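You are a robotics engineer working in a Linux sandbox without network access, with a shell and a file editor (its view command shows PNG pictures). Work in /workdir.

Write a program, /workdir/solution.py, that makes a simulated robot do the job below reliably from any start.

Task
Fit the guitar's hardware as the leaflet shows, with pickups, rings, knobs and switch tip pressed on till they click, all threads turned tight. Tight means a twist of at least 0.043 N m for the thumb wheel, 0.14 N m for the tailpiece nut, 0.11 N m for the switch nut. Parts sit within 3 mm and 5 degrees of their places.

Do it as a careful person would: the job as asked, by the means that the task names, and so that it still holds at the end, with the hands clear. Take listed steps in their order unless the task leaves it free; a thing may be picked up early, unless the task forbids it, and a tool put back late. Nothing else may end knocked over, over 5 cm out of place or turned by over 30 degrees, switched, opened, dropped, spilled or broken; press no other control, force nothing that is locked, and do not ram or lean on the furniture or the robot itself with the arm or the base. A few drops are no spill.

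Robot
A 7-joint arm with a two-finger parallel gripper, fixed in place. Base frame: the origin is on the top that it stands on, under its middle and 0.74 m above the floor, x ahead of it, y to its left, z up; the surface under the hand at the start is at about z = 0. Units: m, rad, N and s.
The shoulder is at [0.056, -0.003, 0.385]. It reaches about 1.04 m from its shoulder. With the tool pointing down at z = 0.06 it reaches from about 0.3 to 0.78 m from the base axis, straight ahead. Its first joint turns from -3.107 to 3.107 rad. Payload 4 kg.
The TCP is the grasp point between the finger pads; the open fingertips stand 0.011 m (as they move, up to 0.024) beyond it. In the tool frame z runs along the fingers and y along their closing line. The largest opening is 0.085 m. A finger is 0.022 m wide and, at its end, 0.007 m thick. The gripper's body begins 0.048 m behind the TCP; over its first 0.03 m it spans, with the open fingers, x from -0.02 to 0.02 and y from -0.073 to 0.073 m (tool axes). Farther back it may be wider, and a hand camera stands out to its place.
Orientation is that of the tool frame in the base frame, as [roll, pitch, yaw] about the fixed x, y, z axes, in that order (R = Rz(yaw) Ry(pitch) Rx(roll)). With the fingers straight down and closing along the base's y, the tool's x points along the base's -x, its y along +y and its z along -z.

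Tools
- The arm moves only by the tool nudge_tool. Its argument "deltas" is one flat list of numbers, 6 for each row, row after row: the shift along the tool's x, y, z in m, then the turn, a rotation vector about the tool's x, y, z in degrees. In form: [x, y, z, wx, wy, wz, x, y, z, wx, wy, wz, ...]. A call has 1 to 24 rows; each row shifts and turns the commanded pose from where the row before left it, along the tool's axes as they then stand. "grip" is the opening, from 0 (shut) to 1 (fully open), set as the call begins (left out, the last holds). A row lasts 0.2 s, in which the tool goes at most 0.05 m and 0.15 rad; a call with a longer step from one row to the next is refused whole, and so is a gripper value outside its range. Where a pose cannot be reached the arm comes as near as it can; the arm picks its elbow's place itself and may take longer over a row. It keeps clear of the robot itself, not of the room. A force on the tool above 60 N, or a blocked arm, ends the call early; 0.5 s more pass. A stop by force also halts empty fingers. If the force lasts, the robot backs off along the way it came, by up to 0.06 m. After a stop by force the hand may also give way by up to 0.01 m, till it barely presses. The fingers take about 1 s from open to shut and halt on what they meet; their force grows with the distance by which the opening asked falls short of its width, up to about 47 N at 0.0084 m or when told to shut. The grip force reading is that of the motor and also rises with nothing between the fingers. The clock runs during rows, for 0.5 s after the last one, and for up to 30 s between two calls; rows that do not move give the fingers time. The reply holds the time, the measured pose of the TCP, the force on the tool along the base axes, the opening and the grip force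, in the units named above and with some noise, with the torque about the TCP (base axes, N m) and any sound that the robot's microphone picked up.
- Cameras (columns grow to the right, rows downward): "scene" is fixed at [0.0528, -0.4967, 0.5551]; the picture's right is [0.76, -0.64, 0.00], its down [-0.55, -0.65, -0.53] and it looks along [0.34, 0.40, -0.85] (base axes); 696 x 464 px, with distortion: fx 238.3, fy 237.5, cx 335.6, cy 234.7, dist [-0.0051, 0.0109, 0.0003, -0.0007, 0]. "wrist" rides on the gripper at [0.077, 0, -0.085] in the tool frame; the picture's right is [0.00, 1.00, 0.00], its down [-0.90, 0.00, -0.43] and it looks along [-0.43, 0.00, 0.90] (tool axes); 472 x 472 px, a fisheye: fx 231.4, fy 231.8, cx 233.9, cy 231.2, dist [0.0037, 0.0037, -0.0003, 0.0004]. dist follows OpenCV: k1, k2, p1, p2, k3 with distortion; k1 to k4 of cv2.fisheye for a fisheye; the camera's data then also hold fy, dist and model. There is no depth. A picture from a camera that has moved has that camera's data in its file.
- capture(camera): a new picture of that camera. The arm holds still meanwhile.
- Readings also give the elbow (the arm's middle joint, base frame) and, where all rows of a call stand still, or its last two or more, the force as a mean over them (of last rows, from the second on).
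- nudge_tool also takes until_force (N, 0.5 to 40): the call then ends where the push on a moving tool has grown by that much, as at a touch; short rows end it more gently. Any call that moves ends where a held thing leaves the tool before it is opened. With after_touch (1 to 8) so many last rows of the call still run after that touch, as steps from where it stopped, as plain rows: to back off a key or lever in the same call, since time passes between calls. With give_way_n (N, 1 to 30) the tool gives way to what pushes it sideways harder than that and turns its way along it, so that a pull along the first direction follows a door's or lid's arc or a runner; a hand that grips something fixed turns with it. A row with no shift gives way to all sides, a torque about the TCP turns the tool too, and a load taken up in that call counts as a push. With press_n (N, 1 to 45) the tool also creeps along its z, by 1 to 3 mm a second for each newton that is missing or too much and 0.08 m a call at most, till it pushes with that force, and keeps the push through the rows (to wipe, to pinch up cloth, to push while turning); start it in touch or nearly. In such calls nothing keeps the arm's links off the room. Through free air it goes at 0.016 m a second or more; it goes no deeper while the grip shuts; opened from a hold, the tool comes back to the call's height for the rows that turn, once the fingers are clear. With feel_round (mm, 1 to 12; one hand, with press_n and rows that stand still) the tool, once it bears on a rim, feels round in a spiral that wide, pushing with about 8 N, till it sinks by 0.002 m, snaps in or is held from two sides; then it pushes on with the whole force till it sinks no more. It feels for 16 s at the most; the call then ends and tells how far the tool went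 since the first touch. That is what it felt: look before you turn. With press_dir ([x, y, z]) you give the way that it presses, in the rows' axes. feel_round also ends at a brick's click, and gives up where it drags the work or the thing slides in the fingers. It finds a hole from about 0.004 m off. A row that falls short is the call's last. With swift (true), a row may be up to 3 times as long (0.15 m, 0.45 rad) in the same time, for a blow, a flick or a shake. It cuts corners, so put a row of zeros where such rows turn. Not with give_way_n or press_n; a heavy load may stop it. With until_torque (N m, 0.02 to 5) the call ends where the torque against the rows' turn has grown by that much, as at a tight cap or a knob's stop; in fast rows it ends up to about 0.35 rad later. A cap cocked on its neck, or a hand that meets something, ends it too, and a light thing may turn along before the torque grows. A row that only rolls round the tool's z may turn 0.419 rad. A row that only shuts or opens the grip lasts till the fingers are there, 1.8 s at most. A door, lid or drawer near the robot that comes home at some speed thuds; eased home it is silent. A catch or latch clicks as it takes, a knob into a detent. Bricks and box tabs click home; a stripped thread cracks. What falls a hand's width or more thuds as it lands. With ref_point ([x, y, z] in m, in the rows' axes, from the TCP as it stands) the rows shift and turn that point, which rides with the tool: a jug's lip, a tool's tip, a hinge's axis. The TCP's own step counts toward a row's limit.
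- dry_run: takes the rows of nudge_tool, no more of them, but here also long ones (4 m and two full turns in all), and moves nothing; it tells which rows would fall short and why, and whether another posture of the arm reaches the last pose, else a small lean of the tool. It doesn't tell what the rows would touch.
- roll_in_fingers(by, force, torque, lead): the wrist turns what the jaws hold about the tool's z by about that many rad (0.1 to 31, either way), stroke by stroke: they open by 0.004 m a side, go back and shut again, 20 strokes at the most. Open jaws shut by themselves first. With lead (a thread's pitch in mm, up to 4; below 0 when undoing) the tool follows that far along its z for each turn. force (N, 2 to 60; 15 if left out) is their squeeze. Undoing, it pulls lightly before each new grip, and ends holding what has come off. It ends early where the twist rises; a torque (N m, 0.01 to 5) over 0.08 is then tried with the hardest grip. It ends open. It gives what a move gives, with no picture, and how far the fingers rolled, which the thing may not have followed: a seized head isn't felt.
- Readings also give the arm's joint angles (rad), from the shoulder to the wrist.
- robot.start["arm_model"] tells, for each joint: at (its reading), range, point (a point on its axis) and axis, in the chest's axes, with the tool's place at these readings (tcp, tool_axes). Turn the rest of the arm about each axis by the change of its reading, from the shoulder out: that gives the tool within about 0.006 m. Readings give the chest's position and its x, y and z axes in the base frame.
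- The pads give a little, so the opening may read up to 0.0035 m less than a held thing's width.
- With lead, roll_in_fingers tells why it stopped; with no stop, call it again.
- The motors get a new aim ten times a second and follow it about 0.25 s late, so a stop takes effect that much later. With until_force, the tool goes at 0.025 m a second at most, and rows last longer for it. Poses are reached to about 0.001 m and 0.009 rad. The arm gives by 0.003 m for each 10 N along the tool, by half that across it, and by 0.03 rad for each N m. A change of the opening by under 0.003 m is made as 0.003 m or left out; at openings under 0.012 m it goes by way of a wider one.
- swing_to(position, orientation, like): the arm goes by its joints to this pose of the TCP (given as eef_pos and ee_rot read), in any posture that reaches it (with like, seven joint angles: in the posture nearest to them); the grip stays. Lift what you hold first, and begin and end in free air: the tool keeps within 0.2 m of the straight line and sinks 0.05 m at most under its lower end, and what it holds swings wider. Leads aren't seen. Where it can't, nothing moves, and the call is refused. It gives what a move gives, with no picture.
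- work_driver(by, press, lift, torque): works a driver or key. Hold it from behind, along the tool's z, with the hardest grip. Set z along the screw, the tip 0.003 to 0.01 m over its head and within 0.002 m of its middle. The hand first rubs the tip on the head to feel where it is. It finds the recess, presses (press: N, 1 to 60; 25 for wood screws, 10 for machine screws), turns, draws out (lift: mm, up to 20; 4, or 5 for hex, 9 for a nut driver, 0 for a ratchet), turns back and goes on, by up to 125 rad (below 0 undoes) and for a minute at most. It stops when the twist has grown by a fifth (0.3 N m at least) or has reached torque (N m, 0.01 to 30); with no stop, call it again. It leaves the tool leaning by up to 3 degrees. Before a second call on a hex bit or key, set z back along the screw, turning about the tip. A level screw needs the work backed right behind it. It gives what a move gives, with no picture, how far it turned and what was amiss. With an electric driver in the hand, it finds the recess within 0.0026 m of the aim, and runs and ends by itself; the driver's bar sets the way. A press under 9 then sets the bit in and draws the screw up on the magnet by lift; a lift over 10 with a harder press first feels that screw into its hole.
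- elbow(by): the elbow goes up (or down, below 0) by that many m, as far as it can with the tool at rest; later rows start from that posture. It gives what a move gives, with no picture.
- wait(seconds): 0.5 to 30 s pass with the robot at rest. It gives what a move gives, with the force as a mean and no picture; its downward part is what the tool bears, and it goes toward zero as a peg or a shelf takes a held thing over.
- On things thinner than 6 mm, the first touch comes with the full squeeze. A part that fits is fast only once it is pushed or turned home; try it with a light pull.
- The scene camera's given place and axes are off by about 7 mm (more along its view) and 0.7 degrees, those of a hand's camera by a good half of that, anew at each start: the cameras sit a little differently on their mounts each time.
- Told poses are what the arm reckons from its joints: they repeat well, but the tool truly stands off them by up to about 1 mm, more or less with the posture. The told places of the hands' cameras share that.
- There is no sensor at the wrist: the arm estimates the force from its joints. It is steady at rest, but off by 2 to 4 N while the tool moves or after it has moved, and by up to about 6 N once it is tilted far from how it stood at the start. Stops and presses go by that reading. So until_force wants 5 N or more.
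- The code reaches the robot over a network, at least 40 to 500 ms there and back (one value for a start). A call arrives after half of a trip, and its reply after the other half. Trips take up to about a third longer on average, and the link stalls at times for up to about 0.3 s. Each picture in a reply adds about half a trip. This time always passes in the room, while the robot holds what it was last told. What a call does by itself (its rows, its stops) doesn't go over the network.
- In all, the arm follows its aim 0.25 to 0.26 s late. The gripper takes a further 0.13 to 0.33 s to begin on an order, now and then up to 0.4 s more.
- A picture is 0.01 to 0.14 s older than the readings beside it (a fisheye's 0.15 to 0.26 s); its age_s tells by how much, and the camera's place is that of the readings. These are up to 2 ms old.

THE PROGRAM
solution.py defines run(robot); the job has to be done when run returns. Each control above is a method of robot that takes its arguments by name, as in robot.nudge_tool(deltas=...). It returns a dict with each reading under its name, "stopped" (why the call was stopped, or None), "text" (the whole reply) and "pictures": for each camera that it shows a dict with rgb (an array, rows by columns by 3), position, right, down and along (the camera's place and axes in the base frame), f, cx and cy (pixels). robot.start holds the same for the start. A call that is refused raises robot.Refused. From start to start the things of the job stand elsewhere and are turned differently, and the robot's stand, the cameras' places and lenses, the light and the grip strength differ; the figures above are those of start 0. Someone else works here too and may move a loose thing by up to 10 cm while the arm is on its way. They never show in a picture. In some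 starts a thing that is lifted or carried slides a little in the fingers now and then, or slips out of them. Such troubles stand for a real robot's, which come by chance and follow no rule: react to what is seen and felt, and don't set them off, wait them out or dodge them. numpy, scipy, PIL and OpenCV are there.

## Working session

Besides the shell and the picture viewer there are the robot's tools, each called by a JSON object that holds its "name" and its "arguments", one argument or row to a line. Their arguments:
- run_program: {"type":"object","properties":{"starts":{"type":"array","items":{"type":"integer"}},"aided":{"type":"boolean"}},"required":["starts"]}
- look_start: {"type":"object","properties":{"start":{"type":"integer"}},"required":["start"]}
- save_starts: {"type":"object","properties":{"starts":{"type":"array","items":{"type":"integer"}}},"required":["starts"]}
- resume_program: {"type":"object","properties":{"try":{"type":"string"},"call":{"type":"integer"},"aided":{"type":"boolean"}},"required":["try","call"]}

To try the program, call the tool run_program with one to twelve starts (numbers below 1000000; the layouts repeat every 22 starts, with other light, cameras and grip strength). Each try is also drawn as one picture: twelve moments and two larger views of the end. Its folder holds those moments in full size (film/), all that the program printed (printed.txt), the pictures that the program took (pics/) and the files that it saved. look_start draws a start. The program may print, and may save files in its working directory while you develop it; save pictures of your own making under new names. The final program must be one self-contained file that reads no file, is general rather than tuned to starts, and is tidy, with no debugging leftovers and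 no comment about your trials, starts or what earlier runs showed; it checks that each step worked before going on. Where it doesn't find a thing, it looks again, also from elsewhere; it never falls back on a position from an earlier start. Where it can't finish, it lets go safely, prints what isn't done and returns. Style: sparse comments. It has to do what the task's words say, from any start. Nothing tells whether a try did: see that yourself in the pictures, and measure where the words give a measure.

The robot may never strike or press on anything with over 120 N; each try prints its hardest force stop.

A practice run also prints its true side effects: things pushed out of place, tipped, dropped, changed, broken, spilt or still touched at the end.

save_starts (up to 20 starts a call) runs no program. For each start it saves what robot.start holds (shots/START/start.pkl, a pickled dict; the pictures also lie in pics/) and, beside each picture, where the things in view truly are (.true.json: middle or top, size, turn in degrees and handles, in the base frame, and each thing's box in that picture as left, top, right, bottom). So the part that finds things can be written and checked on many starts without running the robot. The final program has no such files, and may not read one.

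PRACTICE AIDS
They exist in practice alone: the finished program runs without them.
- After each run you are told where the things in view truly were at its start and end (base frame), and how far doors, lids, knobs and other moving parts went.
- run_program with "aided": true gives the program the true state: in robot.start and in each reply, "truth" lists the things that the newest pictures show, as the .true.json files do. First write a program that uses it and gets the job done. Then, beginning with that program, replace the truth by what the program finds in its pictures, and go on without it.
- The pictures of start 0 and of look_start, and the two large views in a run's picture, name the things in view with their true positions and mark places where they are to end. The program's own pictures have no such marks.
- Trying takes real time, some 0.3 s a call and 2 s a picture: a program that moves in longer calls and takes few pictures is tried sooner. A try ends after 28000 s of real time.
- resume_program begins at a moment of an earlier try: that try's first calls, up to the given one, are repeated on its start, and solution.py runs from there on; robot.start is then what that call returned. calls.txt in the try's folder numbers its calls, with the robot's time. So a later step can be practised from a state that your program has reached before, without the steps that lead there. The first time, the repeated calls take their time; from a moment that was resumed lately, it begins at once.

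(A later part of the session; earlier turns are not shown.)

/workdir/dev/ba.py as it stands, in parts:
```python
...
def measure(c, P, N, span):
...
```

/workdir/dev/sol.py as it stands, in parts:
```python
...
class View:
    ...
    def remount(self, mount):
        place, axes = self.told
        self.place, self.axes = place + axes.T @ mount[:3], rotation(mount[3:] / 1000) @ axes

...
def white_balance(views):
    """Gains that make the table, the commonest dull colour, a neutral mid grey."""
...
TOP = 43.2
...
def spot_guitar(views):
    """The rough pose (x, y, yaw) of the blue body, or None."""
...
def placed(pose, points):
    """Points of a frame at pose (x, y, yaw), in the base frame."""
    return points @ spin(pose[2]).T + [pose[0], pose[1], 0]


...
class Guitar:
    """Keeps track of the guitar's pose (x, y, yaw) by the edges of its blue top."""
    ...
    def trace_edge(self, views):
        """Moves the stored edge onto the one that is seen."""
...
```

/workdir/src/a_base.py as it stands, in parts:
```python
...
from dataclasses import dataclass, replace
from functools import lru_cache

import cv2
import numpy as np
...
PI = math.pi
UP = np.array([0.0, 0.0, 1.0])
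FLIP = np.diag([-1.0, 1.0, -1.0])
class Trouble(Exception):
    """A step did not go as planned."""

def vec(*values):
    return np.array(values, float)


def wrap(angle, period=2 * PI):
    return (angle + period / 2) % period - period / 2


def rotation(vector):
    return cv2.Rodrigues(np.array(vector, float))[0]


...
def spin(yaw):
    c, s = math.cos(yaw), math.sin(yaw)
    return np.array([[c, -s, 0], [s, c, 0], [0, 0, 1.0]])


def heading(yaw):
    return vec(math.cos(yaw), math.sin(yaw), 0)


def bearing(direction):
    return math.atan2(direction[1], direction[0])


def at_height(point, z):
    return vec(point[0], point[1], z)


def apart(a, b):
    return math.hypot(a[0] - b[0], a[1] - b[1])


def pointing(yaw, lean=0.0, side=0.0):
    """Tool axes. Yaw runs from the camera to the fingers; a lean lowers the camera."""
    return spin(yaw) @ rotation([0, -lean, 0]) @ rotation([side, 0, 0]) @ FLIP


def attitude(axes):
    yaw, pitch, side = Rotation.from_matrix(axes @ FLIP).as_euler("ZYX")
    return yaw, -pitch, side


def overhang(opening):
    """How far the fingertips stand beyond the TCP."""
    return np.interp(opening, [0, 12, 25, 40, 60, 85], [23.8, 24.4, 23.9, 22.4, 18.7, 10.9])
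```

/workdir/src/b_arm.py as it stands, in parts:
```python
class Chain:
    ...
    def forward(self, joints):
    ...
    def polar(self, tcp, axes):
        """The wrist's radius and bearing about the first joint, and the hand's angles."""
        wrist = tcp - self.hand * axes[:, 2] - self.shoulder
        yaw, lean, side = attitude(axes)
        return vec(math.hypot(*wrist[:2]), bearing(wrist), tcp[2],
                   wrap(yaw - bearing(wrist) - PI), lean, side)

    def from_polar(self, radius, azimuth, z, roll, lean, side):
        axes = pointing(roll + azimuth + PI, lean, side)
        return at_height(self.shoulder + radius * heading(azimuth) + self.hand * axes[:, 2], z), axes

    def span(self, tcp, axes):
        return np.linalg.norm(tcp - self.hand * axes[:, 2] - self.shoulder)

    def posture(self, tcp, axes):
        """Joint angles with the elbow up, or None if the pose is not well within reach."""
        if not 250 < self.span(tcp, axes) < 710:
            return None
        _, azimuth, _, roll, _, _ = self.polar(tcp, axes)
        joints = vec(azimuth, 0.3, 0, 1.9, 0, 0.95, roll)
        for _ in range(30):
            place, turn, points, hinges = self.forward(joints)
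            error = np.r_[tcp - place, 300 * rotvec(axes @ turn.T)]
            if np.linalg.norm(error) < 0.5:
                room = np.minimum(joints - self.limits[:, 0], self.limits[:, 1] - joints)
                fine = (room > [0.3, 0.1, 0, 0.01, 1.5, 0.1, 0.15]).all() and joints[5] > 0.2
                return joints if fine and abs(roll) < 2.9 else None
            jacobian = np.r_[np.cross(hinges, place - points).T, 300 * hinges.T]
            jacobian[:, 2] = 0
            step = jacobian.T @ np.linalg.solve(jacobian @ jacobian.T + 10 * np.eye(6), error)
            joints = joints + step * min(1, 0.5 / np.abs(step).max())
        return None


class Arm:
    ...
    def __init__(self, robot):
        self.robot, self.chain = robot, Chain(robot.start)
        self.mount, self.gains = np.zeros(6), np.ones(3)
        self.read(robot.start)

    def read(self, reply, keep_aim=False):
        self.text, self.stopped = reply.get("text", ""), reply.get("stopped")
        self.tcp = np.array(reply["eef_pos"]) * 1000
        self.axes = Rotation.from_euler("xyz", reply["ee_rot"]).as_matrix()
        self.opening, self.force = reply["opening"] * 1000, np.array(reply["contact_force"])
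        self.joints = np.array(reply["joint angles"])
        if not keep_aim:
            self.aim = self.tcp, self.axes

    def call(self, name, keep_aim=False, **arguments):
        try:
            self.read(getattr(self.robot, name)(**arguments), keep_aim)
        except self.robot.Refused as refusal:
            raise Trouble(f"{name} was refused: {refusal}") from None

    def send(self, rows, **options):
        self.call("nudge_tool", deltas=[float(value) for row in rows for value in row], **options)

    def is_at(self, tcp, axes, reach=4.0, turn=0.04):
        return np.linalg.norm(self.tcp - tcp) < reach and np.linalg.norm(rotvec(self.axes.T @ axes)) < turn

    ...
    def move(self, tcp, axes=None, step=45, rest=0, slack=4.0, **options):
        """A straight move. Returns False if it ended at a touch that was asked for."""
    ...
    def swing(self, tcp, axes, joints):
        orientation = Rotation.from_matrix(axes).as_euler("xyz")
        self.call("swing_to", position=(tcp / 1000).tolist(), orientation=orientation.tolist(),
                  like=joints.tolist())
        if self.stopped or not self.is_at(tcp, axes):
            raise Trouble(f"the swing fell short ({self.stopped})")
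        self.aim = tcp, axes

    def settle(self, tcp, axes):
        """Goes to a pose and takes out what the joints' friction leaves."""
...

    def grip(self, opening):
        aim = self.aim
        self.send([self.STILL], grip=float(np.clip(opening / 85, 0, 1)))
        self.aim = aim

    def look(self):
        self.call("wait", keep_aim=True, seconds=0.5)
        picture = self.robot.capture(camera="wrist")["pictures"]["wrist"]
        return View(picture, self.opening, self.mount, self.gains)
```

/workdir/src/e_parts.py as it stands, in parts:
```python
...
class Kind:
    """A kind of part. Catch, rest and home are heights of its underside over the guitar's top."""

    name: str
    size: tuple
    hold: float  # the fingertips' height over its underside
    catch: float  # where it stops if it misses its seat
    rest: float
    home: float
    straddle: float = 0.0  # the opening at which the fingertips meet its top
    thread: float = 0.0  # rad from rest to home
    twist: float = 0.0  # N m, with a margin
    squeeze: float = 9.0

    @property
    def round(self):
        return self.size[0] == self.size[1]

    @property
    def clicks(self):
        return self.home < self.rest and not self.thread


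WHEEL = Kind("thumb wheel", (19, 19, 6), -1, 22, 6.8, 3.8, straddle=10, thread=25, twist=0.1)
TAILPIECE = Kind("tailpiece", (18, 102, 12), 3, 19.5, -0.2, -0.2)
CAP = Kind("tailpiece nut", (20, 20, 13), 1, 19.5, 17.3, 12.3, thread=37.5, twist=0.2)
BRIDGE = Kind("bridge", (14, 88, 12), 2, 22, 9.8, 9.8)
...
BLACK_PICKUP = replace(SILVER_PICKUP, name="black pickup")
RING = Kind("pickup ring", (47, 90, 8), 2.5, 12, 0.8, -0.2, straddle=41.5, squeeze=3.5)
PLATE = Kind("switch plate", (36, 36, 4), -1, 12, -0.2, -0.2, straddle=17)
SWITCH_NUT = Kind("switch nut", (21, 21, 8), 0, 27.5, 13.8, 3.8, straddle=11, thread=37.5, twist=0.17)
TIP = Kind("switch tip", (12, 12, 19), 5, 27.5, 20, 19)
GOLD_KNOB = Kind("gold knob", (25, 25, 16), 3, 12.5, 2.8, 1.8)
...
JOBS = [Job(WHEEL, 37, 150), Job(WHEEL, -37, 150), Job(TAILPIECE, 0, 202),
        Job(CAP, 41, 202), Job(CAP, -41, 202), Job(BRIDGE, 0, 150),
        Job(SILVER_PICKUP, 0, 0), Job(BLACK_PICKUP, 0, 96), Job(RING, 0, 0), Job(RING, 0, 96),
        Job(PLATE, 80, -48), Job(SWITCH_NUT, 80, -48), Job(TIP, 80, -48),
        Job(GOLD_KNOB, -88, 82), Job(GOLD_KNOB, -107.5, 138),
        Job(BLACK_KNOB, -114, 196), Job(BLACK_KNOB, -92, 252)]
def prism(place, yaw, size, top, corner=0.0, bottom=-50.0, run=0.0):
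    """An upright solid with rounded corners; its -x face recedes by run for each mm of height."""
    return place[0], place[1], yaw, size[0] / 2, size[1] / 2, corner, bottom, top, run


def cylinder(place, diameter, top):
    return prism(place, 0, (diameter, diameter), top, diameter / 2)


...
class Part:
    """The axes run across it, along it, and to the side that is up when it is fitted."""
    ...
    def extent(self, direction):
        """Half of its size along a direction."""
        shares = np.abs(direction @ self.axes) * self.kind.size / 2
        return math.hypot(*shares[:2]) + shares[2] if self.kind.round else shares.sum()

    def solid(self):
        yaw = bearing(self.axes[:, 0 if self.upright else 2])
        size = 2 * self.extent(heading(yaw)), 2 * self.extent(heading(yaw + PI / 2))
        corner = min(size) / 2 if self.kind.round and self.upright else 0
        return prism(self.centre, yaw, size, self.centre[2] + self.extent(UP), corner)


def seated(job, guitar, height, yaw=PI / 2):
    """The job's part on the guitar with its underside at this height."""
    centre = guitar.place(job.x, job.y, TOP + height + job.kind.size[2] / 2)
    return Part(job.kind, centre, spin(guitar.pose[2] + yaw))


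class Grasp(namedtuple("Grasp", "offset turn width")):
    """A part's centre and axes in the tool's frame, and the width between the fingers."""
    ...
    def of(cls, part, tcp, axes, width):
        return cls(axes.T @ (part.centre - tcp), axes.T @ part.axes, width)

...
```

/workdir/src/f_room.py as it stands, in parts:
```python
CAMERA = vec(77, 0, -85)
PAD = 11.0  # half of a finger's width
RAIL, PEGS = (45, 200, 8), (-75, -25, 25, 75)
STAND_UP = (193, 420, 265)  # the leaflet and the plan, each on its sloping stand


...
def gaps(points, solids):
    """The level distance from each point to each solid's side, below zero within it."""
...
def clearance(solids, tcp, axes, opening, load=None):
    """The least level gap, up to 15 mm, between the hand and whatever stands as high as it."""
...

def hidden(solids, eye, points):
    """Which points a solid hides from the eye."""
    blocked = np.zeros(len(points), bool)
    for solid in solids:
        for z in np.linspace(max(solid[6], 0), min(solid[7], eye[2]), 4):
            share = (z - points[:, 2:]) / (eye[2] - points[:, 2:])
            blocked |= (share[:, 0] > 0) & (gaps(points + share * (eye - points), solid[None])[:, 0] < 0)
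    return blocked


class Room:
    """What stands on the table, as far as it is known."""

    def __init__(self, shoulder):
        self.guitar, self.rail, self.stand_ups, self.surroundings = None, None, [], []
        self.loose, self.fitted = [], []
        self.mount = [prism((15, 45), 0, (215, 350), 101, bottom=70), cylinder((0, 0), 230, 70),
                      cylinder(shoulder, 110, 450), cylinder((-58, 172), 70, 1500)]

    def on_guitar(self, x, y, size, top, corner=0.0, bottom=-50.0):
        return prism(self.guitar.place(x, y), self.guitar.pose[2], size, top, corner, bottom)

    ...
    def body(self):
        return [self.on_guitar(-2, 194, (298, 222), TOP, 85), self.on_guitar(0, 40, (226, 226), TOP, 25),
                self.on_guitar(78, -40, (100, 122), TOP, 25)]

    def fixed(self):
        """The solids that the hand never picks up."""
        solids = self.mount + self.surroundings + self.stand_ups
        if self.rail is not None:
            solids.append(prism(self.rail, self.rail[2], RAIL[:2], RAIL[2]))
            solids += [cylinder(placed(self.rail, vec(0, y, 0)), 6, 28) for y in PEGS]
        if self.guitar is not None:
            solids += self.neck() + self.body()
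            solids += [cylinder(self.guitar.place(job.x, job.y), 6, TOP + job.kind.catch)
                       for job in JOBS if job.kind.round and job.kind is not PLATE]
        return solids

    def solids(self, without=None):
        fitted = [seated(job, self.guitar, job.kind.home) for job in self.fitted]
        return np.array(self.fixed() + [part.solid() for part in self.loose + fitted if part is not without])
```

View /workdir/tmp/a.png

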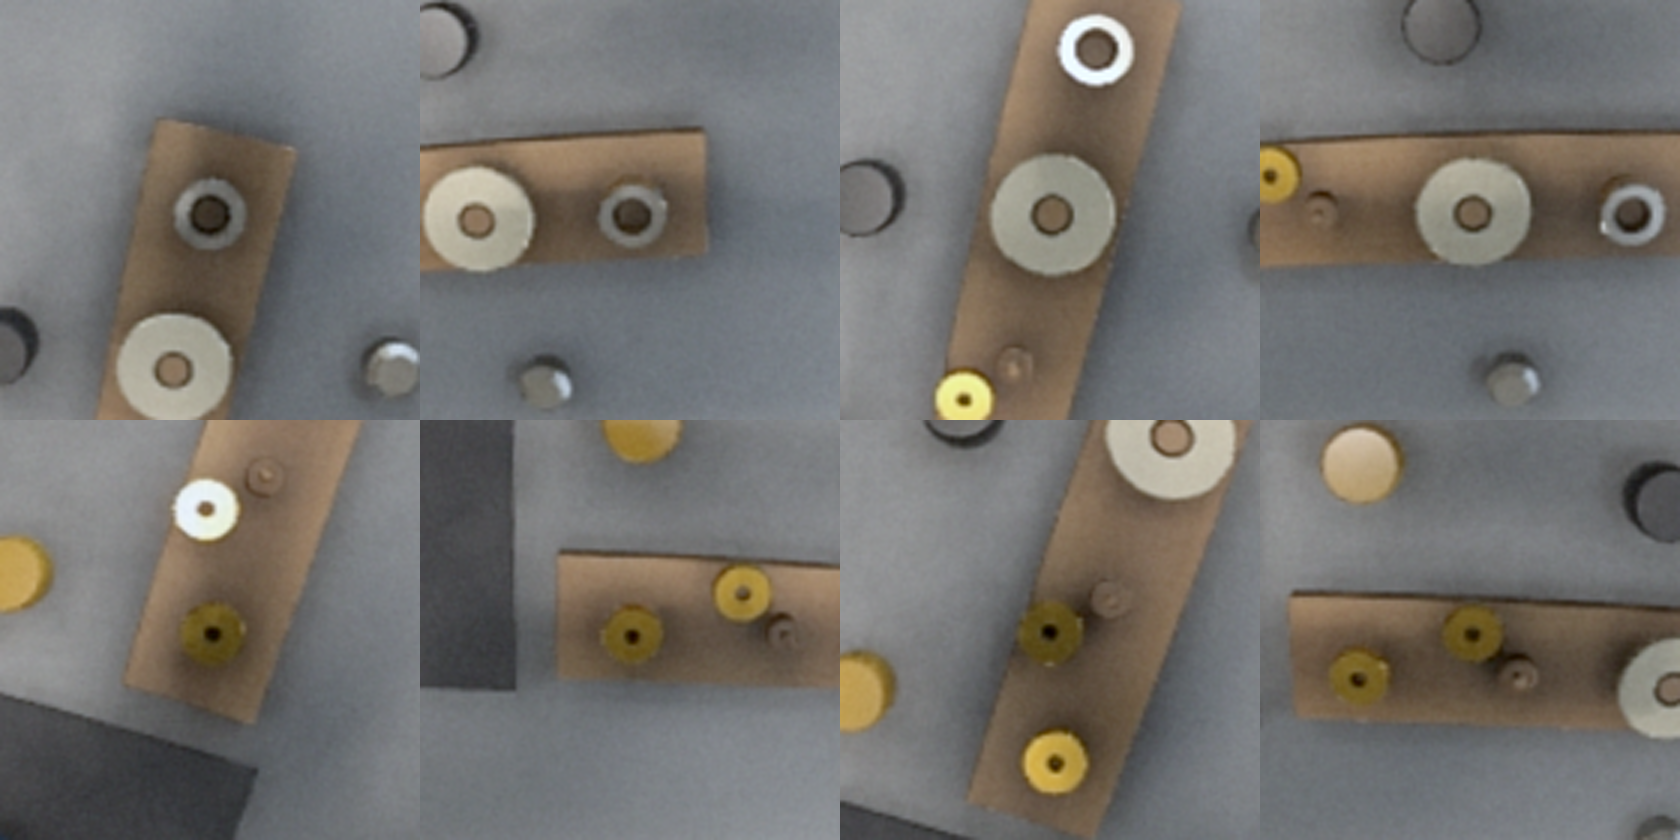

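```bash
cd /workdir; grep -n "roll_in\|press_n" runs/012_start1/solution.py runs/010_start1/solution.py runs/013_start1/solution.py | cut -c1-260; grep -h "heard\|rolled" runs/012_start1/printed.txt | cut -c1-420 | head -8; tail -5 runs/013_start1/printed.txt | cut -c1-300
```

```text
runs/012_start1/solution.py:66:                if not ('until_force' in kw or 'press_n' in kw or 'left the tool' in rep['stopped']): raise RuntimeError(rep['stopped'])
runs/012_start1/solution.py:72:        if not rep['stopped'] and 'press_n' not in kw and 'give_way_n' not in kw: s.cp, s.cR = p, R
runs/012_start1/solution.py:100:        return s.send([[0] * 6] * rows, press_n=n, feel_round=mm, **kw)
runs/012_start1/solution.py:125:        a.take(a.r.roll_in_fingers(by=by, lead=lead, torque=torque)); a.say('roll', t); a.shot(); near(a, name, t)
runs/012_start1/solution.py:143:            a.send([[0] * 6] * 5, press_n=n); a.say('press%d' % n, p)
runs/012_start1/solution.py:161:            a.send([[0] * 6] * 5, press_n=n, press_dir=dn(a)); a.say('press%d' % n, tcp)
runs/010_start1/solution.py:66:                if not ('until_force' in kw or 'press_n' in kw): raise RuntimeError(rep['stopped'])
runs/010_start1/solution.py:72:        if not rep['stopped'] and 'press_n' not in kw and 'give_way_n' not in kw: s.cp, s.cR = p, R
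runs/010_start1/solution.py:100:        return s.send([[0] * 6] * rows, press_n=n, feel_round=mm, **kw)
runs/010_start1/solution.py:125:        a.take(a.r.roll_in_fingers(by=by, lead=lead, torque=torque)); a.say('roll', t); a.shot(); near(a, name, t)
runs/010_start1/solution.py:143:            a.send([[0] * 6] * 5, press_n=n, press_dir=dn(a)); a.say('press%d' % n, tcp)
runs/013_start1/solution.py:66:                if not ('until_force' in kw or 'press_n' in kw): raise RuntimeError(rep['stopped'])
runs/013_start1/solution.py:72:        if not rep['stopped'] and 'press_n' not in kw and 'give_way_n' not in kw: s.cp, s.cR = p, R
runs/013_start1/solution.py:100:        return s.send([[0] * 6] * rows, press_n=n, feel_round=mm, **kw)
runs/013_start1/solution.py:125:        a.take(a.r.roll_in_fingers(by=by, lead=lead, torque=torque)); a.say('roll', t); a.shot(); near(a, name, t)
runs/013_start1/solution.py:137:            a.send([[0] * 6] * 5, press_n=n, press_dir=dn(a)); a.say('press%d' % n, tcp)
press35 t 1173.1 p [ 0.   0.4 -1.4] F [-3.5, -2.1, 30.0] Tz -0.14 w 0.0788 15.2 ['mean force: [-2.26, -1.4, 28.12]', 'heard: snap']
roll t 1318.0 p [-0.9  0.5 78.5] F [-1.6, -0.9, -1.1] Tz 0.01 w 0.0311 0.1 ['mean force: [-1.47, -0.8, -1.62]', 'fingers rolled: 16.581', 'strokes: 6']
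roll t 1379.6 p [-0.2 -0.1 74.7] F [-0.5, -1.3, -0.9] Tz 0.03 w 0.0311 0.0 ['mean force: [-0.36, -1.16, -1.85]', 'fingers rolled: 12.566', 'strokes: 5']
roll t 1433.9 p [ 0.2  0.1 73. ] F [-1.6, -2.4, -0.5] Tz -0.12 w 0.0311 0.0 ['mean force: [-1.58, -2.35, -0.52]', 'fingers rolled: 8.308', 'strokes: 5', 'stopped: the twist at the wrist rose to the torque asked for']
roll t 1447.3 p [ 0.2  0.1 72.9] F [-1.5, -2.0, -0.6] Tz -0.02 w 0.0311 0.1 ['mean force: [-1.57, -2.04, -0.59]', 'fingers rolled: 0.0', 'strokes: 2', 'stopped: the twist at the wrist rose to the torque asked for']
press15 t 1530.5 p [  0.5  -0.6 -12.4] F [-2.5, -2.3, 14.4] Tz 0.02 w 0.0244 44.0 ['mean force: [-2.55, -2.39, 13.69]']
press25 t 1532.3 p [  0.2  -1.  -13.2] F [-2.2, -2.9, 23.3] Tz 0.0 w 0.0244 44.4 ['mean force: [-2.46, -2.8, 22.62]', 'heard: snap']
   truth tone knob [ 0.2 -0.4  9.8] -21.0 0
  truth switch tip [([485.0, -261.0, 6.0], 43.0, 90)]
[{'name': 'switch tip', 'centre': [0.485, -0.261, 0.006], 'size': [0.012, 0.012, 0.019], 'yaw': 43.0, 'tilt': 90, 'foot_top_z': [0.0, 0.012]}]
```

```bash
cd /workdir; python - <<'EOF'
s=open('src/a_base.py').read()
s=s.replace('''    yaw, pitch, side = Rotation.from_matrix(axes @ FLIP).as_euler("ZYX")
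    return yaw, -pitch, side
''','''    """The yaw and the lean of tool axes."""
    return bearing(axes[:, 1]) - PI / 2, math.atan2(-axes[2, 0], -axes[2, 2])
''')
s=s.replace('''def pointing(yaw, lean=0.0, side=0.0):''','''def pointing(yaw, lean=0.0):''').replace(" @ rotation([side, 0, 0]) @ FLIP"," @ FLIP")
s=s.replace("from functools import lru_cache\n","from functools import lru_cache\nfrom itertools import product\n")
open('src/a_base.py','w').write(s)
s=open('src/b_arm.py').read()
s=s.replace('''        yaw, lean, side = attitude(axes)
        return vec(math.hypot(*wrist[:2]), bearing(wrist), tcp[2],
                   wrap(yaw - bearing(wrist) - PI), lean, side)
''','''        yaw, lean = attitude(axes)
        return vec(math.hypot(*wrist[:2]), bearing(wrist), tcp[2], wrap(yaw - bearing(wrist) - PI), lean)
''').replace("roll, lean, side):","roll, lean):").replace("PI, lean, side)","PI, lean)").replace("_, azimuth, _, roll, _, _ =","_, azimuth, _, roll, _ =")
s=s.replace("self.mount, self.gains = np.zeros(6), np.ones(3)","self.mount, self.gains, self.clicks = np.zeros(6), np.ones(3), 0")
s=s.replace('''        self.joints = np.array(reply["joint angles"])
''','''        self.joints = np.array(reply["joint angles"])
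        self.clicks += any(sound in self.text for sound in ("snap", "click"))
''')
s=s.replace('''    def grip(self, opening):''','''    def lower(self, z, step=2.0):
        """Goes straight down to this height, or until the hand meets something."""
        return self.move(at_height(self.aim[0], z), step=step, slack=6, until_force=6)

    def lift(self, height):
        """Goes straight up, whatever the hand was last told."""
        self.aim = self.tcp, self.axes
        self.send(self.rows(self.tcp + height * UP, self.axes, 8)[0])

    def push(self, force, **options):
        self.send([self.STILL] * 4, press_n=force, press_dir=(-self.axes[2]).tolist(), **options)

    def grip(self, opening):''')
open('src/b_arm.py','w').write(s)
s=open('src/f_room.py').read()
s=s.replace("cylinder(placed(self.rail, vec(0, y, 0)), 6, 28)","cylinder(placed(self.rail, vec(0, y, 0)), 13, 20)")
a=s.index("def hidden"); b=s.index("class Room")
s=s[:a]+'''def hidden(solids, eye, points):
    """Which points a solid hides from the eye."""
    blocked = np.zeros(len(points), bool)
    for z in np.geomspace(12, eye[2], 24):
        share = (z - points[:, 2:]) / (eye[2] - points[:, 2:])
        cut = solids[(solids[:, 6] <= z) & (z <= solids[:, 7])]
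        blocked |= (share[:, 0] > 0) & (gaps(points + share * (eye - points), cut) < 0).any(1)
    return blocked


'''+s[b:]
open('src/f_room.py','w').write(s)
s=open('src/e_parts.py').read()
s=s.replace("(19, 19, 6), -1,","(19, 19, 6), -2.3,").replace("(20, 20, 13), 1,","(20, 20, 13), 1.5,").replace("(47, 90, 8), 2.5,","(47, 90, 8), 4,").replace("(21, 21, 8), 0, 27.5, 13.8, 3.8, straddle=11","(21, 21, 8), 1.5, 27.5, 13.8, 3.8, straddle=15").replace("(12, 12, 19), 5,","(12, 12, 19), 4,")
s=s.replace('''    def solid(self):''','''    @property
    def bottom(self):
        return self.centre[2] - self.extent(UP)

    def corners(self):
        return self.centre + vec(*product((-0.5, 0, 0.5), repeat=3)) * self.kind.size @ self.axes.T

    def solid(self):''')
s+='''

def grip_pose(point, axes, width, low):
    """The tool's pose that grips a width at a point with the fingers' lowest corner at height low."""
    lean, drop = attitude(axes)[1], point[2] - low
    inset = min(PAD, max(drop, 1) / (2 * abs(math.sin(lean)) + 1e-9))
    depth = (drop - inset * abs(math.sin(lean))) / math.cos(lean)
    return point - axes @ vec(math.copysign(PAD - inset, lean), 0, overhang(width) - depth), axes
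'''
s="PAD = 11.0  # half of a finger's width\n\n\n"+s
open('src/e_parts.py','w').write(s)
s=open('src/f_room.py').read().replace("PAD = 11.0  # half of a finger's width\n","")
s=s.replace('''    def solids(self, without=None):''','''    def floor(self, place):
        """The height of what a part at this place may lie on, the mat taken in."""
        solids = np.array(self.body() + [self.on_guitar(0, 110, (335, 455), 3)])
        return solids[gaps(at_height(place, 0)[None], solids)[0] < 0, 7].max(initial=0)

    def solids(self, without=None):''')
open('src/f_room.py','w').write(s)
EOF
cat > src/h_pilot.py <<'EOF'
CARRY = 125.0


def both_ways(*values):
    return [0.0] + [sign * value for value in values for sign in (1, -1)]


class Pilot(Arm):
    """Chooses poses and ways that keep the hand clear of the room."""

    def __init__(self, robot):
        super().__init__(robot)
        self.room, self.load = Room(self.chain.shoulder), None

    def inward(self, point):
        return bearing(self.chain.shoulder - point)

    def effort(self, tcp, axes):
        """How awkward a pose is, with the way up from it."""
        _, _, _, roll, lean = self.chain.polar(tcp, axes)
        near, far = sorted(self.chain.span(at_height(tcp, z), axes) for z in (tcp[2], max(tcp[2], CARRY)))
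        if near < 252 or far > 705 or abs(roll) > 2.85:
            return math.inf
        return 5 * abs(lean) + 0.15 * roll ** 2 + max(0, 262 - near, far - 690) / 20

    def easiest(self, poses, opening, solids, least=1.5):
        """The cost of the easiest pose that is in reach and clear, and that pose or None."""
        best = math.inf, None
        for effort, pose in sorted(((self.effort(*pose), pose) for pose in poses), key=lambda pair: pair[0]):
            if effort >= best[0]:
                break
            room = clearance(solids, *pose, opening)
            cost = effort + (max(0, 10 - room) / 5) ** 2
            if room >= least and cost < best[0] and all(
                    self.chain.posture(at_height(pose[0], z), pose[1]) is not None
                    for z in {pose[0][2], max(pose[0][2], CARRY)}):
                best = cost, pose
        return best

    def route(self, tcp, axes):
        """Poses with their postures that lead from over the hand to over a goal."""
        solids = self.room.solids()
        for height, legs in product((CARRY, 160, 230, 310), (1, 3)):
            first, last = (self.chain.polar(at_height(place, max(place[2], height)), turn)
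                           for place, turn in (self.aim, (tcp, axes)))
            poses = [self.chain.from_polar(*state) for state in np.linspace(first, last, legs + 1)]
            postures = [self.chain.posture(*pose) for pose in poses]
            if poses[0][0][2] < self.aim[0][2] + 10:
                postures[0] = self.joints
            if any(posture is None for posture in postures):
                continue
            way = [joints for a, b in zip(postures, postures[1:]) for joints in np.linspace(a, b, 24 // legs)]
            if all(clearance(solids, *self.chain.forward(joints)[:2], self.opening, self.load) > 5
                   for joints in way[1:]):
                return poses, postures
        raise Trouble("there is no clear way")

    def travel(self, tcp, axes):
        poses, postures = self.route(tcp, axes)
        if poses[0][0][2] > self.aim[0][2] + 2:
            self.move(poses[0][0], step=20)
        for pose, posture in zip(poses[1:], postures[1:]):
            self.swing(*pose, posture)
        if tcp[2] < self.aim[0][2] - 1:
            self.move(tcp, step=20)

    def look_from(self, eye, target, yaws=None):
        """A view of the target with the camera at the eye, or None if there is none to be had."""
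        poses = []
        for yaw, lean in product(yaws or self.inward(eye) + vec(*both_ways(0.5, 1, 1.5, 2, 2.5)),
                                 both_ways(0.12, 0.25, 0.4, 0.55)):
            axes = pointing(yaw, lean)
            x, y, z = axes.T @ (target - eye)
            if -0.25 < math.atan2(-x, z) < 0.33 and abs(y) < 0.9 * z:
                poses.append((eye - axes @ CAMERA, axes))
        _, pose = self.easiest([pose for pose in poses if pose[0][2] > 58], self.opening, self.room.solids(), 9)
        if pose is None:
            return None
        try:
            self.travel(*pose)
        except Refusal:
            return None
        return self.look()

    def look_round(self, target, count, distances, slopes):
        """Views of the target from several sides."""
        solids, views = np.array(self.room.fixed()), []
        eyes = [(i + j, target + distance * (math.sin(slope) * heading(side) + math.cos(slope) * UP))
                for (i, distance), (j, slope) in product(enumerate(distances), enumerate(slopes))
                for side in self.inward(target) + PI / 2 + np.arange(12) * PI / 6]

        def cost(option):
            return option[0] + sum(4 * max(0, math.cos(bearing(option[1] - target) - bearing(view.place - target)) + 0.5)
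                                   for view in views)

        while eyes and len(views) < count:
            eyes.sort(key=cost)
            _, eye = eyes.pop(0)
            if not hidden(solids, eye, target[None])[0]:
                views += filter(None, [self.look_from(eye, target)])
        return views
EOF
python - <<'EOF'
s=open('/workdir/src/a_base.py').read()
s=s.replace('''def vec(''','''class Refusal(Trouble):
    """A move was not begun."""


def vec(''',1)
open('/workdir/src/a_base.py','w').write(s)
s=open('/workdir/src/b_arm.py').read()
s=s.replace('raise Trouble(f"{name} was refused','raise Refusal(f"{name} was refused')
open('/workdir/src/b_arm.py','w').write(s)
s=open('/workdir/src/h_pilot.py').read()
s=s.replace('raise Trouble("there is no clear way")','raise Refusal("there is no clear way")')
open('/workdir/src/h_pilot.py','w').write(s)
EOF
cat > src/i_scout.py <<'EOF'
# The part of the table round the guitar that is searched, in the guitar's frame.
AREA = (-400, 300), (-600, 560)


class Scout(Pilot):
    """Finds the guitar and the parts."""

    def find_guitar(self):
        views = []
        for azimuths in ((-0.7, 0, 0.7), (1.2, 0.35, -0.35, -1.2)):
            for azimuth in azimuths:
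                self.travel(at_height(self.chain.shoulder + 250 * heading(azimuth), 380), pointing(azimuth + PI))
                views.append(self.look())
            gains = white_balance(views)
            self.gains = self.gains * gains
            for view in views:
                view.rgb *= gains
            pose = spot_guitar(views)
            if pose is not None:
                return pose, views
        raise Trouble("the guitar was not found")

    def calibrate(self):
        """Finds the guitar, and from its cavities how the camera sits on the hand."""
        pose, views = self.find_guitar()
        room = self.room
        guitar = room.guitar = Guitar(pose)
        room.surroundings = [room.on_guitar(0, AREA[1][0] - 530, (3000, 1000), 2000)]
        room.stand_ups = [prism(guitar.place(172 + 500, 0), pose[2], (1000, 3000), 2000, run=STAND_UP[0] / STAND_UP[1])]
        close = []
        for turn, x, y in ((PI, 80, 48), (PI / 2, 40, 25), (0.5, -15, 60), (-PI / 2, 40, 95)):
            for z in (300, 205):
                close += filter(None, [self.look_from(guitar.place(x, y, z), guitar.place(x, y),
                                                      [pose[2] + turn + extra for extra in both_ways(0.3, 0.6)])])
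        if len(close) < 4 or guitar.fit(close, self.mount, (16, 8, 4, 2)) < 0.5:
            raise Trouble("the guitar's cavities were not seen well")
        for view in views:
            view.remount(self.mount)
        guitar.trace_edge(close + views)

    def register(self):
        """Measures the guitar's pose anew."""
        guitar = self.room.guitar
        for _ in range(2):
            views = list(filter(None, (self.look_from(guitar.place(x, y, 290), guitar.place(x, y))
                                       for x, y in ((50, 10), (0, 110), (50, 210)))))
            if guitar.fit(views, reaches=(25, 12, 5, 2)) > 0.5:
                return
            guitar.pose = self.find_guitar()[0]
        raise Trouble("the guitar's edges were not seen well")

    def guitar_stayed(self, job):
        """Checks from where the hand is that the job's place is where it was."""
        guitar = self.room.guitar
        pose, place = guitar.pose, guitar.place(job.x, job.y)
        stayed = guitar.fit([self.look()], reaches=(5, 2)) > 0.4 and apart(guitar.place(job.x, job.y), place) < 1.5
        guitar.pose = pose
        return stayed

    def sweep(self, eyes):
        return list(filter(None, (self.look_from(eye, at_height(eye, 0)) for eye in eyes)))

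    def survey(self, shift=0.0):
        """Looks over the whole area and notes what lies there."""
        self.grip(85)
        room, rows = self.room, np.arange(AREA[1][0] + 80 + shift, AREA[1][1] - 40, 165)
        views = self.sweep([room.guitar.place(x - shift / 2, y, 310)
                            for i, x in enumerate((125, -85, -280)) for y in rows[::(-1) ** (i + 1)]])
        room.stand_ups = find_stand_ups(views, room) or room.stand_ups
        room.rail = find_rail(views, room)
        self.note(views, room.guitar.place(-50, -20), 720)

    def search(self, place):
        """Looks again round a place where a part was."""
        self.grip(85)
        self.note(self.look_round(at_height(place, 20), 4, (270, 330, 400), (0.3, 0.5, 0.15)), place, 150)

    def note(self, views, centre, reach):
        kept = [part for part in self.room.loose if apart(part.centre, centre) > reach]
        self.room.loose = kept + find_parts(views, self.room, centre, reach, kept)

    def inspect(self, part):
        """Measures a part from close by. Returns whether it is there."""
        self.grip(85)
        return measure(part, self.look_round(part.centre, 3, (175, 215, 270), (0.33, 0.55, 0.8)), self.room)
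EOF
cat > src/j_fitter.py <<'EOF'
LEANS = both_ways(0.04, 0.1, 0.18, 0.27, 0.36, 0.45)
STEEP_LEANS = [-0.75, -0.87, -1.0]
PIVOT = 130.0  # where along the guitar it turns when its neck is pushed
Take = namedtuple("Take", "pose width opening")


class Fitter(Scout):
    """Fetches the parts and fits them."""

    def __init__(self, robot):
        super().__init__(robot)
        self.held, self.grasp, self.home = None, None, None

    def takes(self, part, odd=False):
        """Ways to take a part with their costs, one for each way that it can sit in the fingers."""
        kind, (across, along, up), solids = part.kind, part.axes.T, self.room.solids(part)
        if not part.upright:
            level = heading(bearing(up) + PI / 2)
            handles = [([way], part.centre, 2 * part.extent(level)) for way in (level, -level)]
        elif kind.round:
            handles = [([heading(yaw) for yaw in np.arange(24) * PI / 12], part.centre, kind.size[0])]
        else:
            handles = [(across, part.centre, kind.size[0])]
            if odd and kind.size[1] < 75:
                handles.append((along, part.centre, kind.size[1]))
            elif odd and kind is RING:
                handles += [(along, part.centre + side * 40.2 * along, 9.5) for side in (1, -1)]
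            elif odd:
                handles += [(across, part.centre + side * 22 * along, kind.size[0]) for side in (1, -1)]
            handles = [([sign * way], point, width) for way, point, width in handles for sign in (1, -1)]
        raised = gaps(part.centre[None], np.array([prism(self.room.rail, self.room.rail[2], RAIL, 0)]))[0, 0] < 0 and part.bottom > 13
        low = part.bottom + (kind.hold if raised else max(kind.hold, 1.5) if part.upright else 1.5)
        for (ways, point, width), lean in product(handles, LEANS + ([] if part.upright else STEEP_LEANS)):
            poses = [grip_pose(point, pointing(bearing(way) - PI / 2, lean), width, low) for way in ways]
            for spare, penalty in ((11, 0), (6, 1)):
                cost, pose = self.easiest(poses, width + spare, solids)
                if pose is not None:
                    yield cost + penalty, Take(pose, width, width + spare)
                    break

    def seating(self, job, grasp):
        """The cost of bringing a part in this grasp to its place, and the tool's pose there or None."""
        kind = job.kind
        yaws = np.arange(24) * PI / 12 if kind.round else (PI / 2, -PI / 2)
        poses = [grasp.pose(seated(job, self.room.guitar, kind.engaged, yaw)) for yaw in yaws]
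        poses = [pose for pose in poses if abs(pose[1][2, 1]) < 0.05 and pose[1][2, 2] < -0.6]
        return self.easiest(poses, grasp.width + 6, self.room.solids())

    def direct_take(self, part, job):
        """The best way to take the part that also suits its place, or None."""
        best = math.inf, None
        if 0.3 < part.axes[2, 2] and not part.upright:
            return None
        for cost, take in self.takes(part):
            if cost < best[0]:
                cost += self.seating(job, Grasp.of(part, *take.pose, take.width))[0]
                best = min(best, (cost, take), key=lambda pair: pair[0])
        return best[1]

    def any_take(self, part):
        return min(self.takes(part, odd=True), key=lambda pair: pair[0], default=(0, None))[1]

    def check_hold(self):
        if not -4.5 < self.opening - self.grasp.width < 2:
            raise Trouble(f"the {self.held.kind.name} is not in the fingers")

    def pick(self, part, take):
        tcp, axes = take.pose
        self.grip(take.opening)
        self.travel(tcp + 55 * UP, axes)
        if not still_there(part, self.look()):
            raise Lost(part)
        self.move(tcp + (2 * part.extent(UP) + 12) * UP, step=12)
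        self.settle(tcp + (2 * part.extent(UP) + 4) * UP, axes)
        if not self.lower(tcp[2] + 2, 3) and self.tcp[2] > tcp[2] + 3:
            raise Lost(part)
        self.settle(tcp, axes)
        self.held, self.grasp = part, Grasp.of(part, self.tcp, self.axes, take.width)
        self.grasp.offset[1] = Grasp.of(part, tcp, axes, take.width).offset[1]
        self.load = np.c_[(part.corners() - tcp) @ axes, np.full(27, 2)]
        self.room.loose.remove(part)
        self.grip(take.width - part.kind.squeeze)
        self.check_hold()
        self.move(self.aim[0] + 25 * UP, step=6)
        self.check_hold()

    def release(self, spare=6):
        self.grip(self.grasp.width + spare)
        self.held = self.grasp = self.load = None
        self.lift(35)

    def free_spots(self, solids):
        """Places on the table with room round them, the handiest first."""
        (left, right), (front, back) = AREA
        spots = vec(*(self.room.guitar.place(x, y, 0) for x, y in
                      product(range(left + 50, right - 50, 20), range(front + 50, back - 50, 20))))
        room = gaps(spots, np.vstack([solids[solids[:, 7] > 0], self.room.mat()])).min(1) - max(self.held.kind.size) / 2
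        radius = np.linalg.norm((spots - self.chain.shoulder)[:, :2], axis=1)
        cost = np.abs(radius - 450) + 0.5 * np.linalg.norm(spots - self.tcp, axis=1) - 4 * np.minimum(room, 60)
        return spots[np.argsort(cost)][room[np.argsort(cost)] > 22]

    def put_down(self, job=None):
        """Sets the held part on the table, so that it can be taken for the job if one is given."""
        part, solids = self.held, self.room.solids()
        for spot, turn in product(self.free_spots(solids)[:60:6], both_ways(0.5, 1, 1.5, 2, 2.5, 3)):
            axes = spin(turn + self.inward(spot) - self.inward(part.centre)) @ part.axes
            there = Part(part.kind, at_height(spot, part.extent(UP)), axes)
            _, pose = self.easiest([self.grasp.pose(there)], self.grasp.width + 10, solids, 6)
            if axes[2, 2] > 0.6:
                there = Part(part.kind, at_height(spot, part.kind.size[2] / 2), spin(bearing(axes[:, 0])))
            if pose is not None and (job is None or self.direct_take(there, job)):
                self.travel(pose[0] + 35 * UP, pose[1])
                self.check_hold()
                self.lower(pose[0][2] - 0.5)
                self.release(10)
                self.room.loose.insert(0, there)
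                return
        raise Trouble(f"there is no room to set the {part.kind.name} down")

    def turn_guitar(self, yaw):
        """Eases the neck aside until the guitar has this yaw."""
        guitar = self.room.guitar
        for _ in range(3):
            turn = wrap(yaw - guitar.pose[2])
            if abs(turn) < 0.008:
                return
            pivot, slack = guitar.place(0, PIVOT, 0), math.copysign(3, turn)
            neck = self.room.neck()
            solids = np.array([solid for solid in self.room.solids() if tuple(solid) not in neck[:-1]])
            poses = [grip_pose(guitar.place(0, y, 48), pointing(guitar.pose[2] + side, lean), 56, 36)
                     for y, side, lean in product((-300, -250, -350), (PI / 2, -PI / 2), LEANS[:1])]

            def turned(tcp, axes, angle):
                return pivot + spin(angle) @ (tcp - pivot), spin(angle) @ axes

            _, pose = self.easiest([pose for pose in poses if self.effort(*turned(*pose, turn)) < math.inf], 66, solids)
            if pose is None:
                raise Trouble("the neck is out of reach")
            self.grip(66)
            self.travel(pose[0] + 40 * UP, pose[1])
            if not self.lower(pose[0][2], 4):
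                raise Trouble("the fingers did not pass the neck")
            self.grip(30)
            guitar.pose = vec(*turned(at_height(guitar.pose, 0), np.eye(3), turn)[0][:2], yaw)
            self.move(*turned(*pose, turn), step=3, rest=2, slack=8)
            self.grip(66)
            self.lift(50)
            self.grip(85)
            self.register()

    def uncover(self, part):
        """Turns the guitar just so far that the fingers can get at the part."""
        guitar = self.room.guitar
        pose, pivot = guitar.pose, guitar.place(0, PIVOT, 0)
        best = math.inf, None
        for turn in both_ways(0.06, 0.1, 0.14, 0.18):
            angle = self.home[2] + turn - pose[2]
            guitar.pose = vec(*(pivot + spin(angle) @ (at_height(pose, 0) - pivot))[:2], pose[2] + angle)
            cost = min((cost for cost, _ in self.takes(part)), default=math.inf) + 12 * abs(turn)
            best = min(best, (cost, guitar.pose[2]), key=lambda pair: pair[0])
        guitar.pose = pose
        if best[1] is not None:
            self.turn_guitar(best[1])

    def candidates(self, kind):
        """Yields parts of a kind, and looks farther afield whenever none is known."""
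        for shift, turn in ((None, 0), (80, 0), (0, 0.16), (80, -0.16), (40, 0)):
            if shift is not None:
                self.turn_guitar(self.home[2] + turn)
                self.survey(shift)
            for _ in range(8):
                part = next((part for part in self.room.loose if part.kind is kind), None)
                if part is None:
                    break
                yield part

    def fetch(self, job):
        for part in self.candidates(job.kind):
            if self.any_take(part) is None:
                self.uncover(part)
            if not self.inspect(part):
                raise Lost(part)
            take = self.direct_take(part, job)
            if take:
                return self.pick(part, take)
            take = self.any_take(part)
            if take:
                self.pick(part, take)
                self.put_down(job)
        raise Trouble(f"no {job.kind.name} could be taken")

    def put_on(self, job):
        kind = job.kind
        for _ in range(3):
            _, pose = self.seating(job, self.grasp)
            if pose is None:
                raise Trouble(f"the {kind.name}'s place is out of reach")
            tcp, axes = pose
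            self.travel(at_height(tcp, max(CARRY, tcp[2] + 45)), axes)
            self.check_hold()
            if self.guitar_stayed(job):
                break
            self.register()
        zero, solids = tcp[2] - kind.engaged, self.room.solids()
        goal = next((height for height in np.arange(kind.rest, kind.engaged, 0.5) if
                     clearance(solids, at_height(tcp, zero + height), axes, self.grasp.width + 6) > 1), kind.engaged)
        self.move(at_height(tcp, zero + 36), step=12)
        self.settle(at_height(tcp, zero + (30 if kind is PLATE else kind.catch + 3)), axes)
        for reach in (3, 6, None):
            self.lower(zero + goal - (1.5 if goal == kind.rest else 0))
            self.check_hold()
            if self.tcp[2] < zero + goal + 1.3 or reach is None:
                break
            self.push(8, feel_round=reach)
        if self.tcp[2] > zero + kind.engaged + (3 if kind.thread else 1.3):
            raise Trouble(f"the {kind.name} did not go on")
        self.release()

    def touch(self, job, height):
        """Feels for the job's part from over this height. Returns that of its underside, or None."""
        kind = job.kind
        top = self.room.guitar.place(job.x, job.y, TOP + kind.home + kind.size[2])
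        yaws = np.arange(24) * PI / 12 if kind.round else (0, PI)
        poses = [(top - axes @ vec(PAD * np.sign(lean), 0, overhang(kind.straddle)), axes)
                 for lean in LEANS for axes in (pointing(self.room.guitar.pose[2] + yaw, lean) for yaw in yaws)]
        _, pose = self.easiest(poses, kind.straddle, self.room.solids(), 0.5)
        if pose is None:
            raise Trouble(f"the {kind.name}'s place is out of reach")
        (tcp, axes), zero = pose, pose[0][2] - kind.home
        self.grip(kind.straddle)
        self.travel(at_height(tcp, zero + max(height + 12, 32 - kind.size[2])), axes)
        self.settle(at_height(tcp, zero + height + 4), axes)
        self.lower(tcp[2] - 4.5)
        return self.tcp[2] - zero if self.tcp[2] > tcp[2] - 2.7 else None

    def press(self, job):
        """Presses on from a touch until the part clicks."""
        clicks = self.clicks
        for force in (15, 25, 35, 45):
            self.push(force)
            if self.clicks > clicks:
                return
        for _ in range(3):
            self.send([[*(-self.axes[2] / 1000), 0, 0, 0], self.STILL])
            if self.clicks > clicks or self.stopped:
                return

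    def nut_pose(self, job, yaw, lean):
        nut = seated(job, self.room.guitar, job.kind.home)
        return grip_pose(nut.centre, pointing(self.inward(nut.centre) + yaw, lean), job.kind.size[0],
                         nut.bottom + job.kind.hold)

    def reach_nut(self, job, yaws, leans):
        """Sets the open fingers round a nut, with a lean at which they can pass all these yaws."""
        opening, solids = job.kind.size[0] + 9, self.room.solids()
        for lean in leans:
            poses = [self.nut_pose(job, yaw, lean) for yaw in yaws]
            if all(self.easiest([pose], opening, solids)[1] is not None for pose in poses):
                tcp, axes = poses[0]
                self.grip(opening)
                self.travel(tcp + 30 * UP, axes)
                if not self.lower(tcp[2] + 2, 4):
                    raise Trouble(f"the fingers did not pass the {job.kind.name}")
                return self.settle(tcp, axes)
        raise Trouble(f"the {job.kind.name} is out of reach")

    def run_down(self, job, angle):
        """Turns a nut in strokes round its own axis, which also a leaning hand can do."""
        width, stroke, rows = job.kind.size[0], 2.1, 15
        self.reach_nut(job, (stroke / 2, 0, -stroke / 2), (0, 0.18, 0.27, 0.36))
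        centre = seated(job, self.room.guitar, job.kind.home).centre
        point = (self.axes.T @ (centre - self.tcp) / 1000).tolist()
        turn = np.degrees(-self.axes[2] * stroke / rows)
        start = self.tcp, self.axes
        for _ in range(math.ceil(angle / stroke)):
            self.send([self.STILL] + [[0, 0, 0, *turn]] * rows, grip=(width - 9) / 85, ref_point=point)
            if self.stopped or not -4.5 < self.opening - width < 2.5:
                raise Trouble(f"the {job.kind.name} could not be turned")
            self.send([self.STILL] + [[0, 0, 0, *-turn]] * rows, grip=(width + 9) / 85, ref_point=point)
            if not self.is_at(*start, 2.5):
                raise Trouble("the hand lost its place")
        self.lift(30)

    def screw(self, job, height):
        """Turns a nut until it sinks no more, then tries its twist. Returns its height."""
        kind = job.kind
        for _ in range(6):
            self.lift(10)
            before = height
            self.run_down(job, max(6, kind.thread * (height - kind.home) / (kind.rest - kind.home)))
            height = self.touch(job, before)
            if height is None or before - height < 0.35:
                break
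        self.lift(10)
        self.reach_nut(job, (0, 0.5, -0.5), (0, 0.04, 0.1, 0.18, 0.27))
        self.call("roll_in_fingers", by=0.5, torque=kind.twist, lead=0.8)
        tight = "twist" in self.text
        self.grip(kind.size[0] + 9)
        return height if tight else None

    def fasten(self, job):
        """Makes a part that was put on fast. Raises Lost if it is not on its place."""
        kind = job.kind
        height = self.touch(job, kind.catch)
        if height is not None and height > kind.rest + 1.5 and not kind.thread:
            self.push(12)
            self.lift(10)
            height = self.touch(job, height)
        if height is None or height > kind.rest + 3:
            raise Lost(seated(job, self.room.guitar, kind.home))
        clicks = self.clicks
        if kind.thread:
            height = self.screw(job, height)
        elif kind.clicks:
            self.press(job)
            self.lift(20)
            height = self.touch(job, height)
        self.lift(30)
        if height is None or abs(height - kind.home) > 1.8 or (kind.clicks and self.clicks == clicks):
            raise Trouble(f"the {kind.name} is not home")

    def recover(self, trouble):
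        """Frees the hand after a trouble and looks for a part that went astray."""
        part = trouble.part if isinstance(trouble, Lost) else None
        if self.held and self.opening > self.grasp.width - 4.5 and self.opening < self.grasp.width + 2:
            self.lift(35)
            return self.put_down()
        if self.held:
            part = Part(self.held.kind, self.tcp, self.held.axes)
        self.held = self.grasp = self.load = None
        self.grip(self.opening + 8)
        self.lift(40)
        if part:
            self.search(part.centre)

    def fit(self, job):
        is_on = False
        for _ in range(7):
            try:
                if not is_on:
                    self.fetch(job)
                    self.put_on(job)
                    is_on = True
                self.fasten(job)
                self.room.fitted.append(job)
                self.room.guitar.cavities = [y for y in self.room.guitar.cavities if (0, y) != job[1:]]
                return self.turn_guitar(self.home[2])
            except Trouble as trouble:
                print(f"{job.kind.name}: {trouble}")
                is_on = is_on and not isinstance(trouble, Lost)
                self.recover(trouble)
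        raise Trouble(f"the {job.kind.name} could not be fitted")

    def work(self):
        self.calibrate()
        self.home = self.room.guitar.pose.copy()
        self.survey()
        for job in JOBS:
            self.fit(job)

    def withdraw(self):
        if self.held:
            self.put_down()
        self.travel(at_height(self.chain.shoulder + 270 * heading(-0.7), 340), pointing(PI - 0.7))
        self.grip(85)


def run(robot):
    fitter = Fitter(robot)
    for step in (fitter.work, fitter.withdraw):
        try:
            step()
        except Trouble as trouble:
            print(f"Stopped: {trouble}")
    missing = [job.kind.name for job in JOBS if job not in fitter.room.fitted]
    print(f"Not done: {', '.join(missing)}" if missing else "All the hardware is fitted.")
EOF
python - <<'EOF'
s=open('/workdir/src/a_base.py').read()
s=s.replace('''def vec(''','''class Lost(Trouble):
    """A part is not where it was thought to be."""

    def __init__(self, part):
        super().__init__("it is not where it should be")
        self.part = part


def vec(''',1)
open('/workdir/src/a_base.py','w').write(s)
s=open('/workdir/src/e_parts.py').read()
s=s.replace('''    @property
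    def clicks(self):''','''    @property
    def engaged(self):
        return max(self.rest, self.catch - 3)

    @property
    def clicks(self):''')
open('/workdir/src/e_parts.py','w').write(s)
s=open('/workdir/src/f_room.py').read()
a=s.index("    def floor("); b=s.index("    def solids(")
s=s[:a]+s[b:]
s=s.replace('''    def fixed(self):''','''    def mat(self):
        return self.on_guitar(0, 110, (335, 455), 3)

    def fixed(self):''')
open('/workdir/src/f_room.py','w').write(s)
EOF
```

```text
(no output)
```

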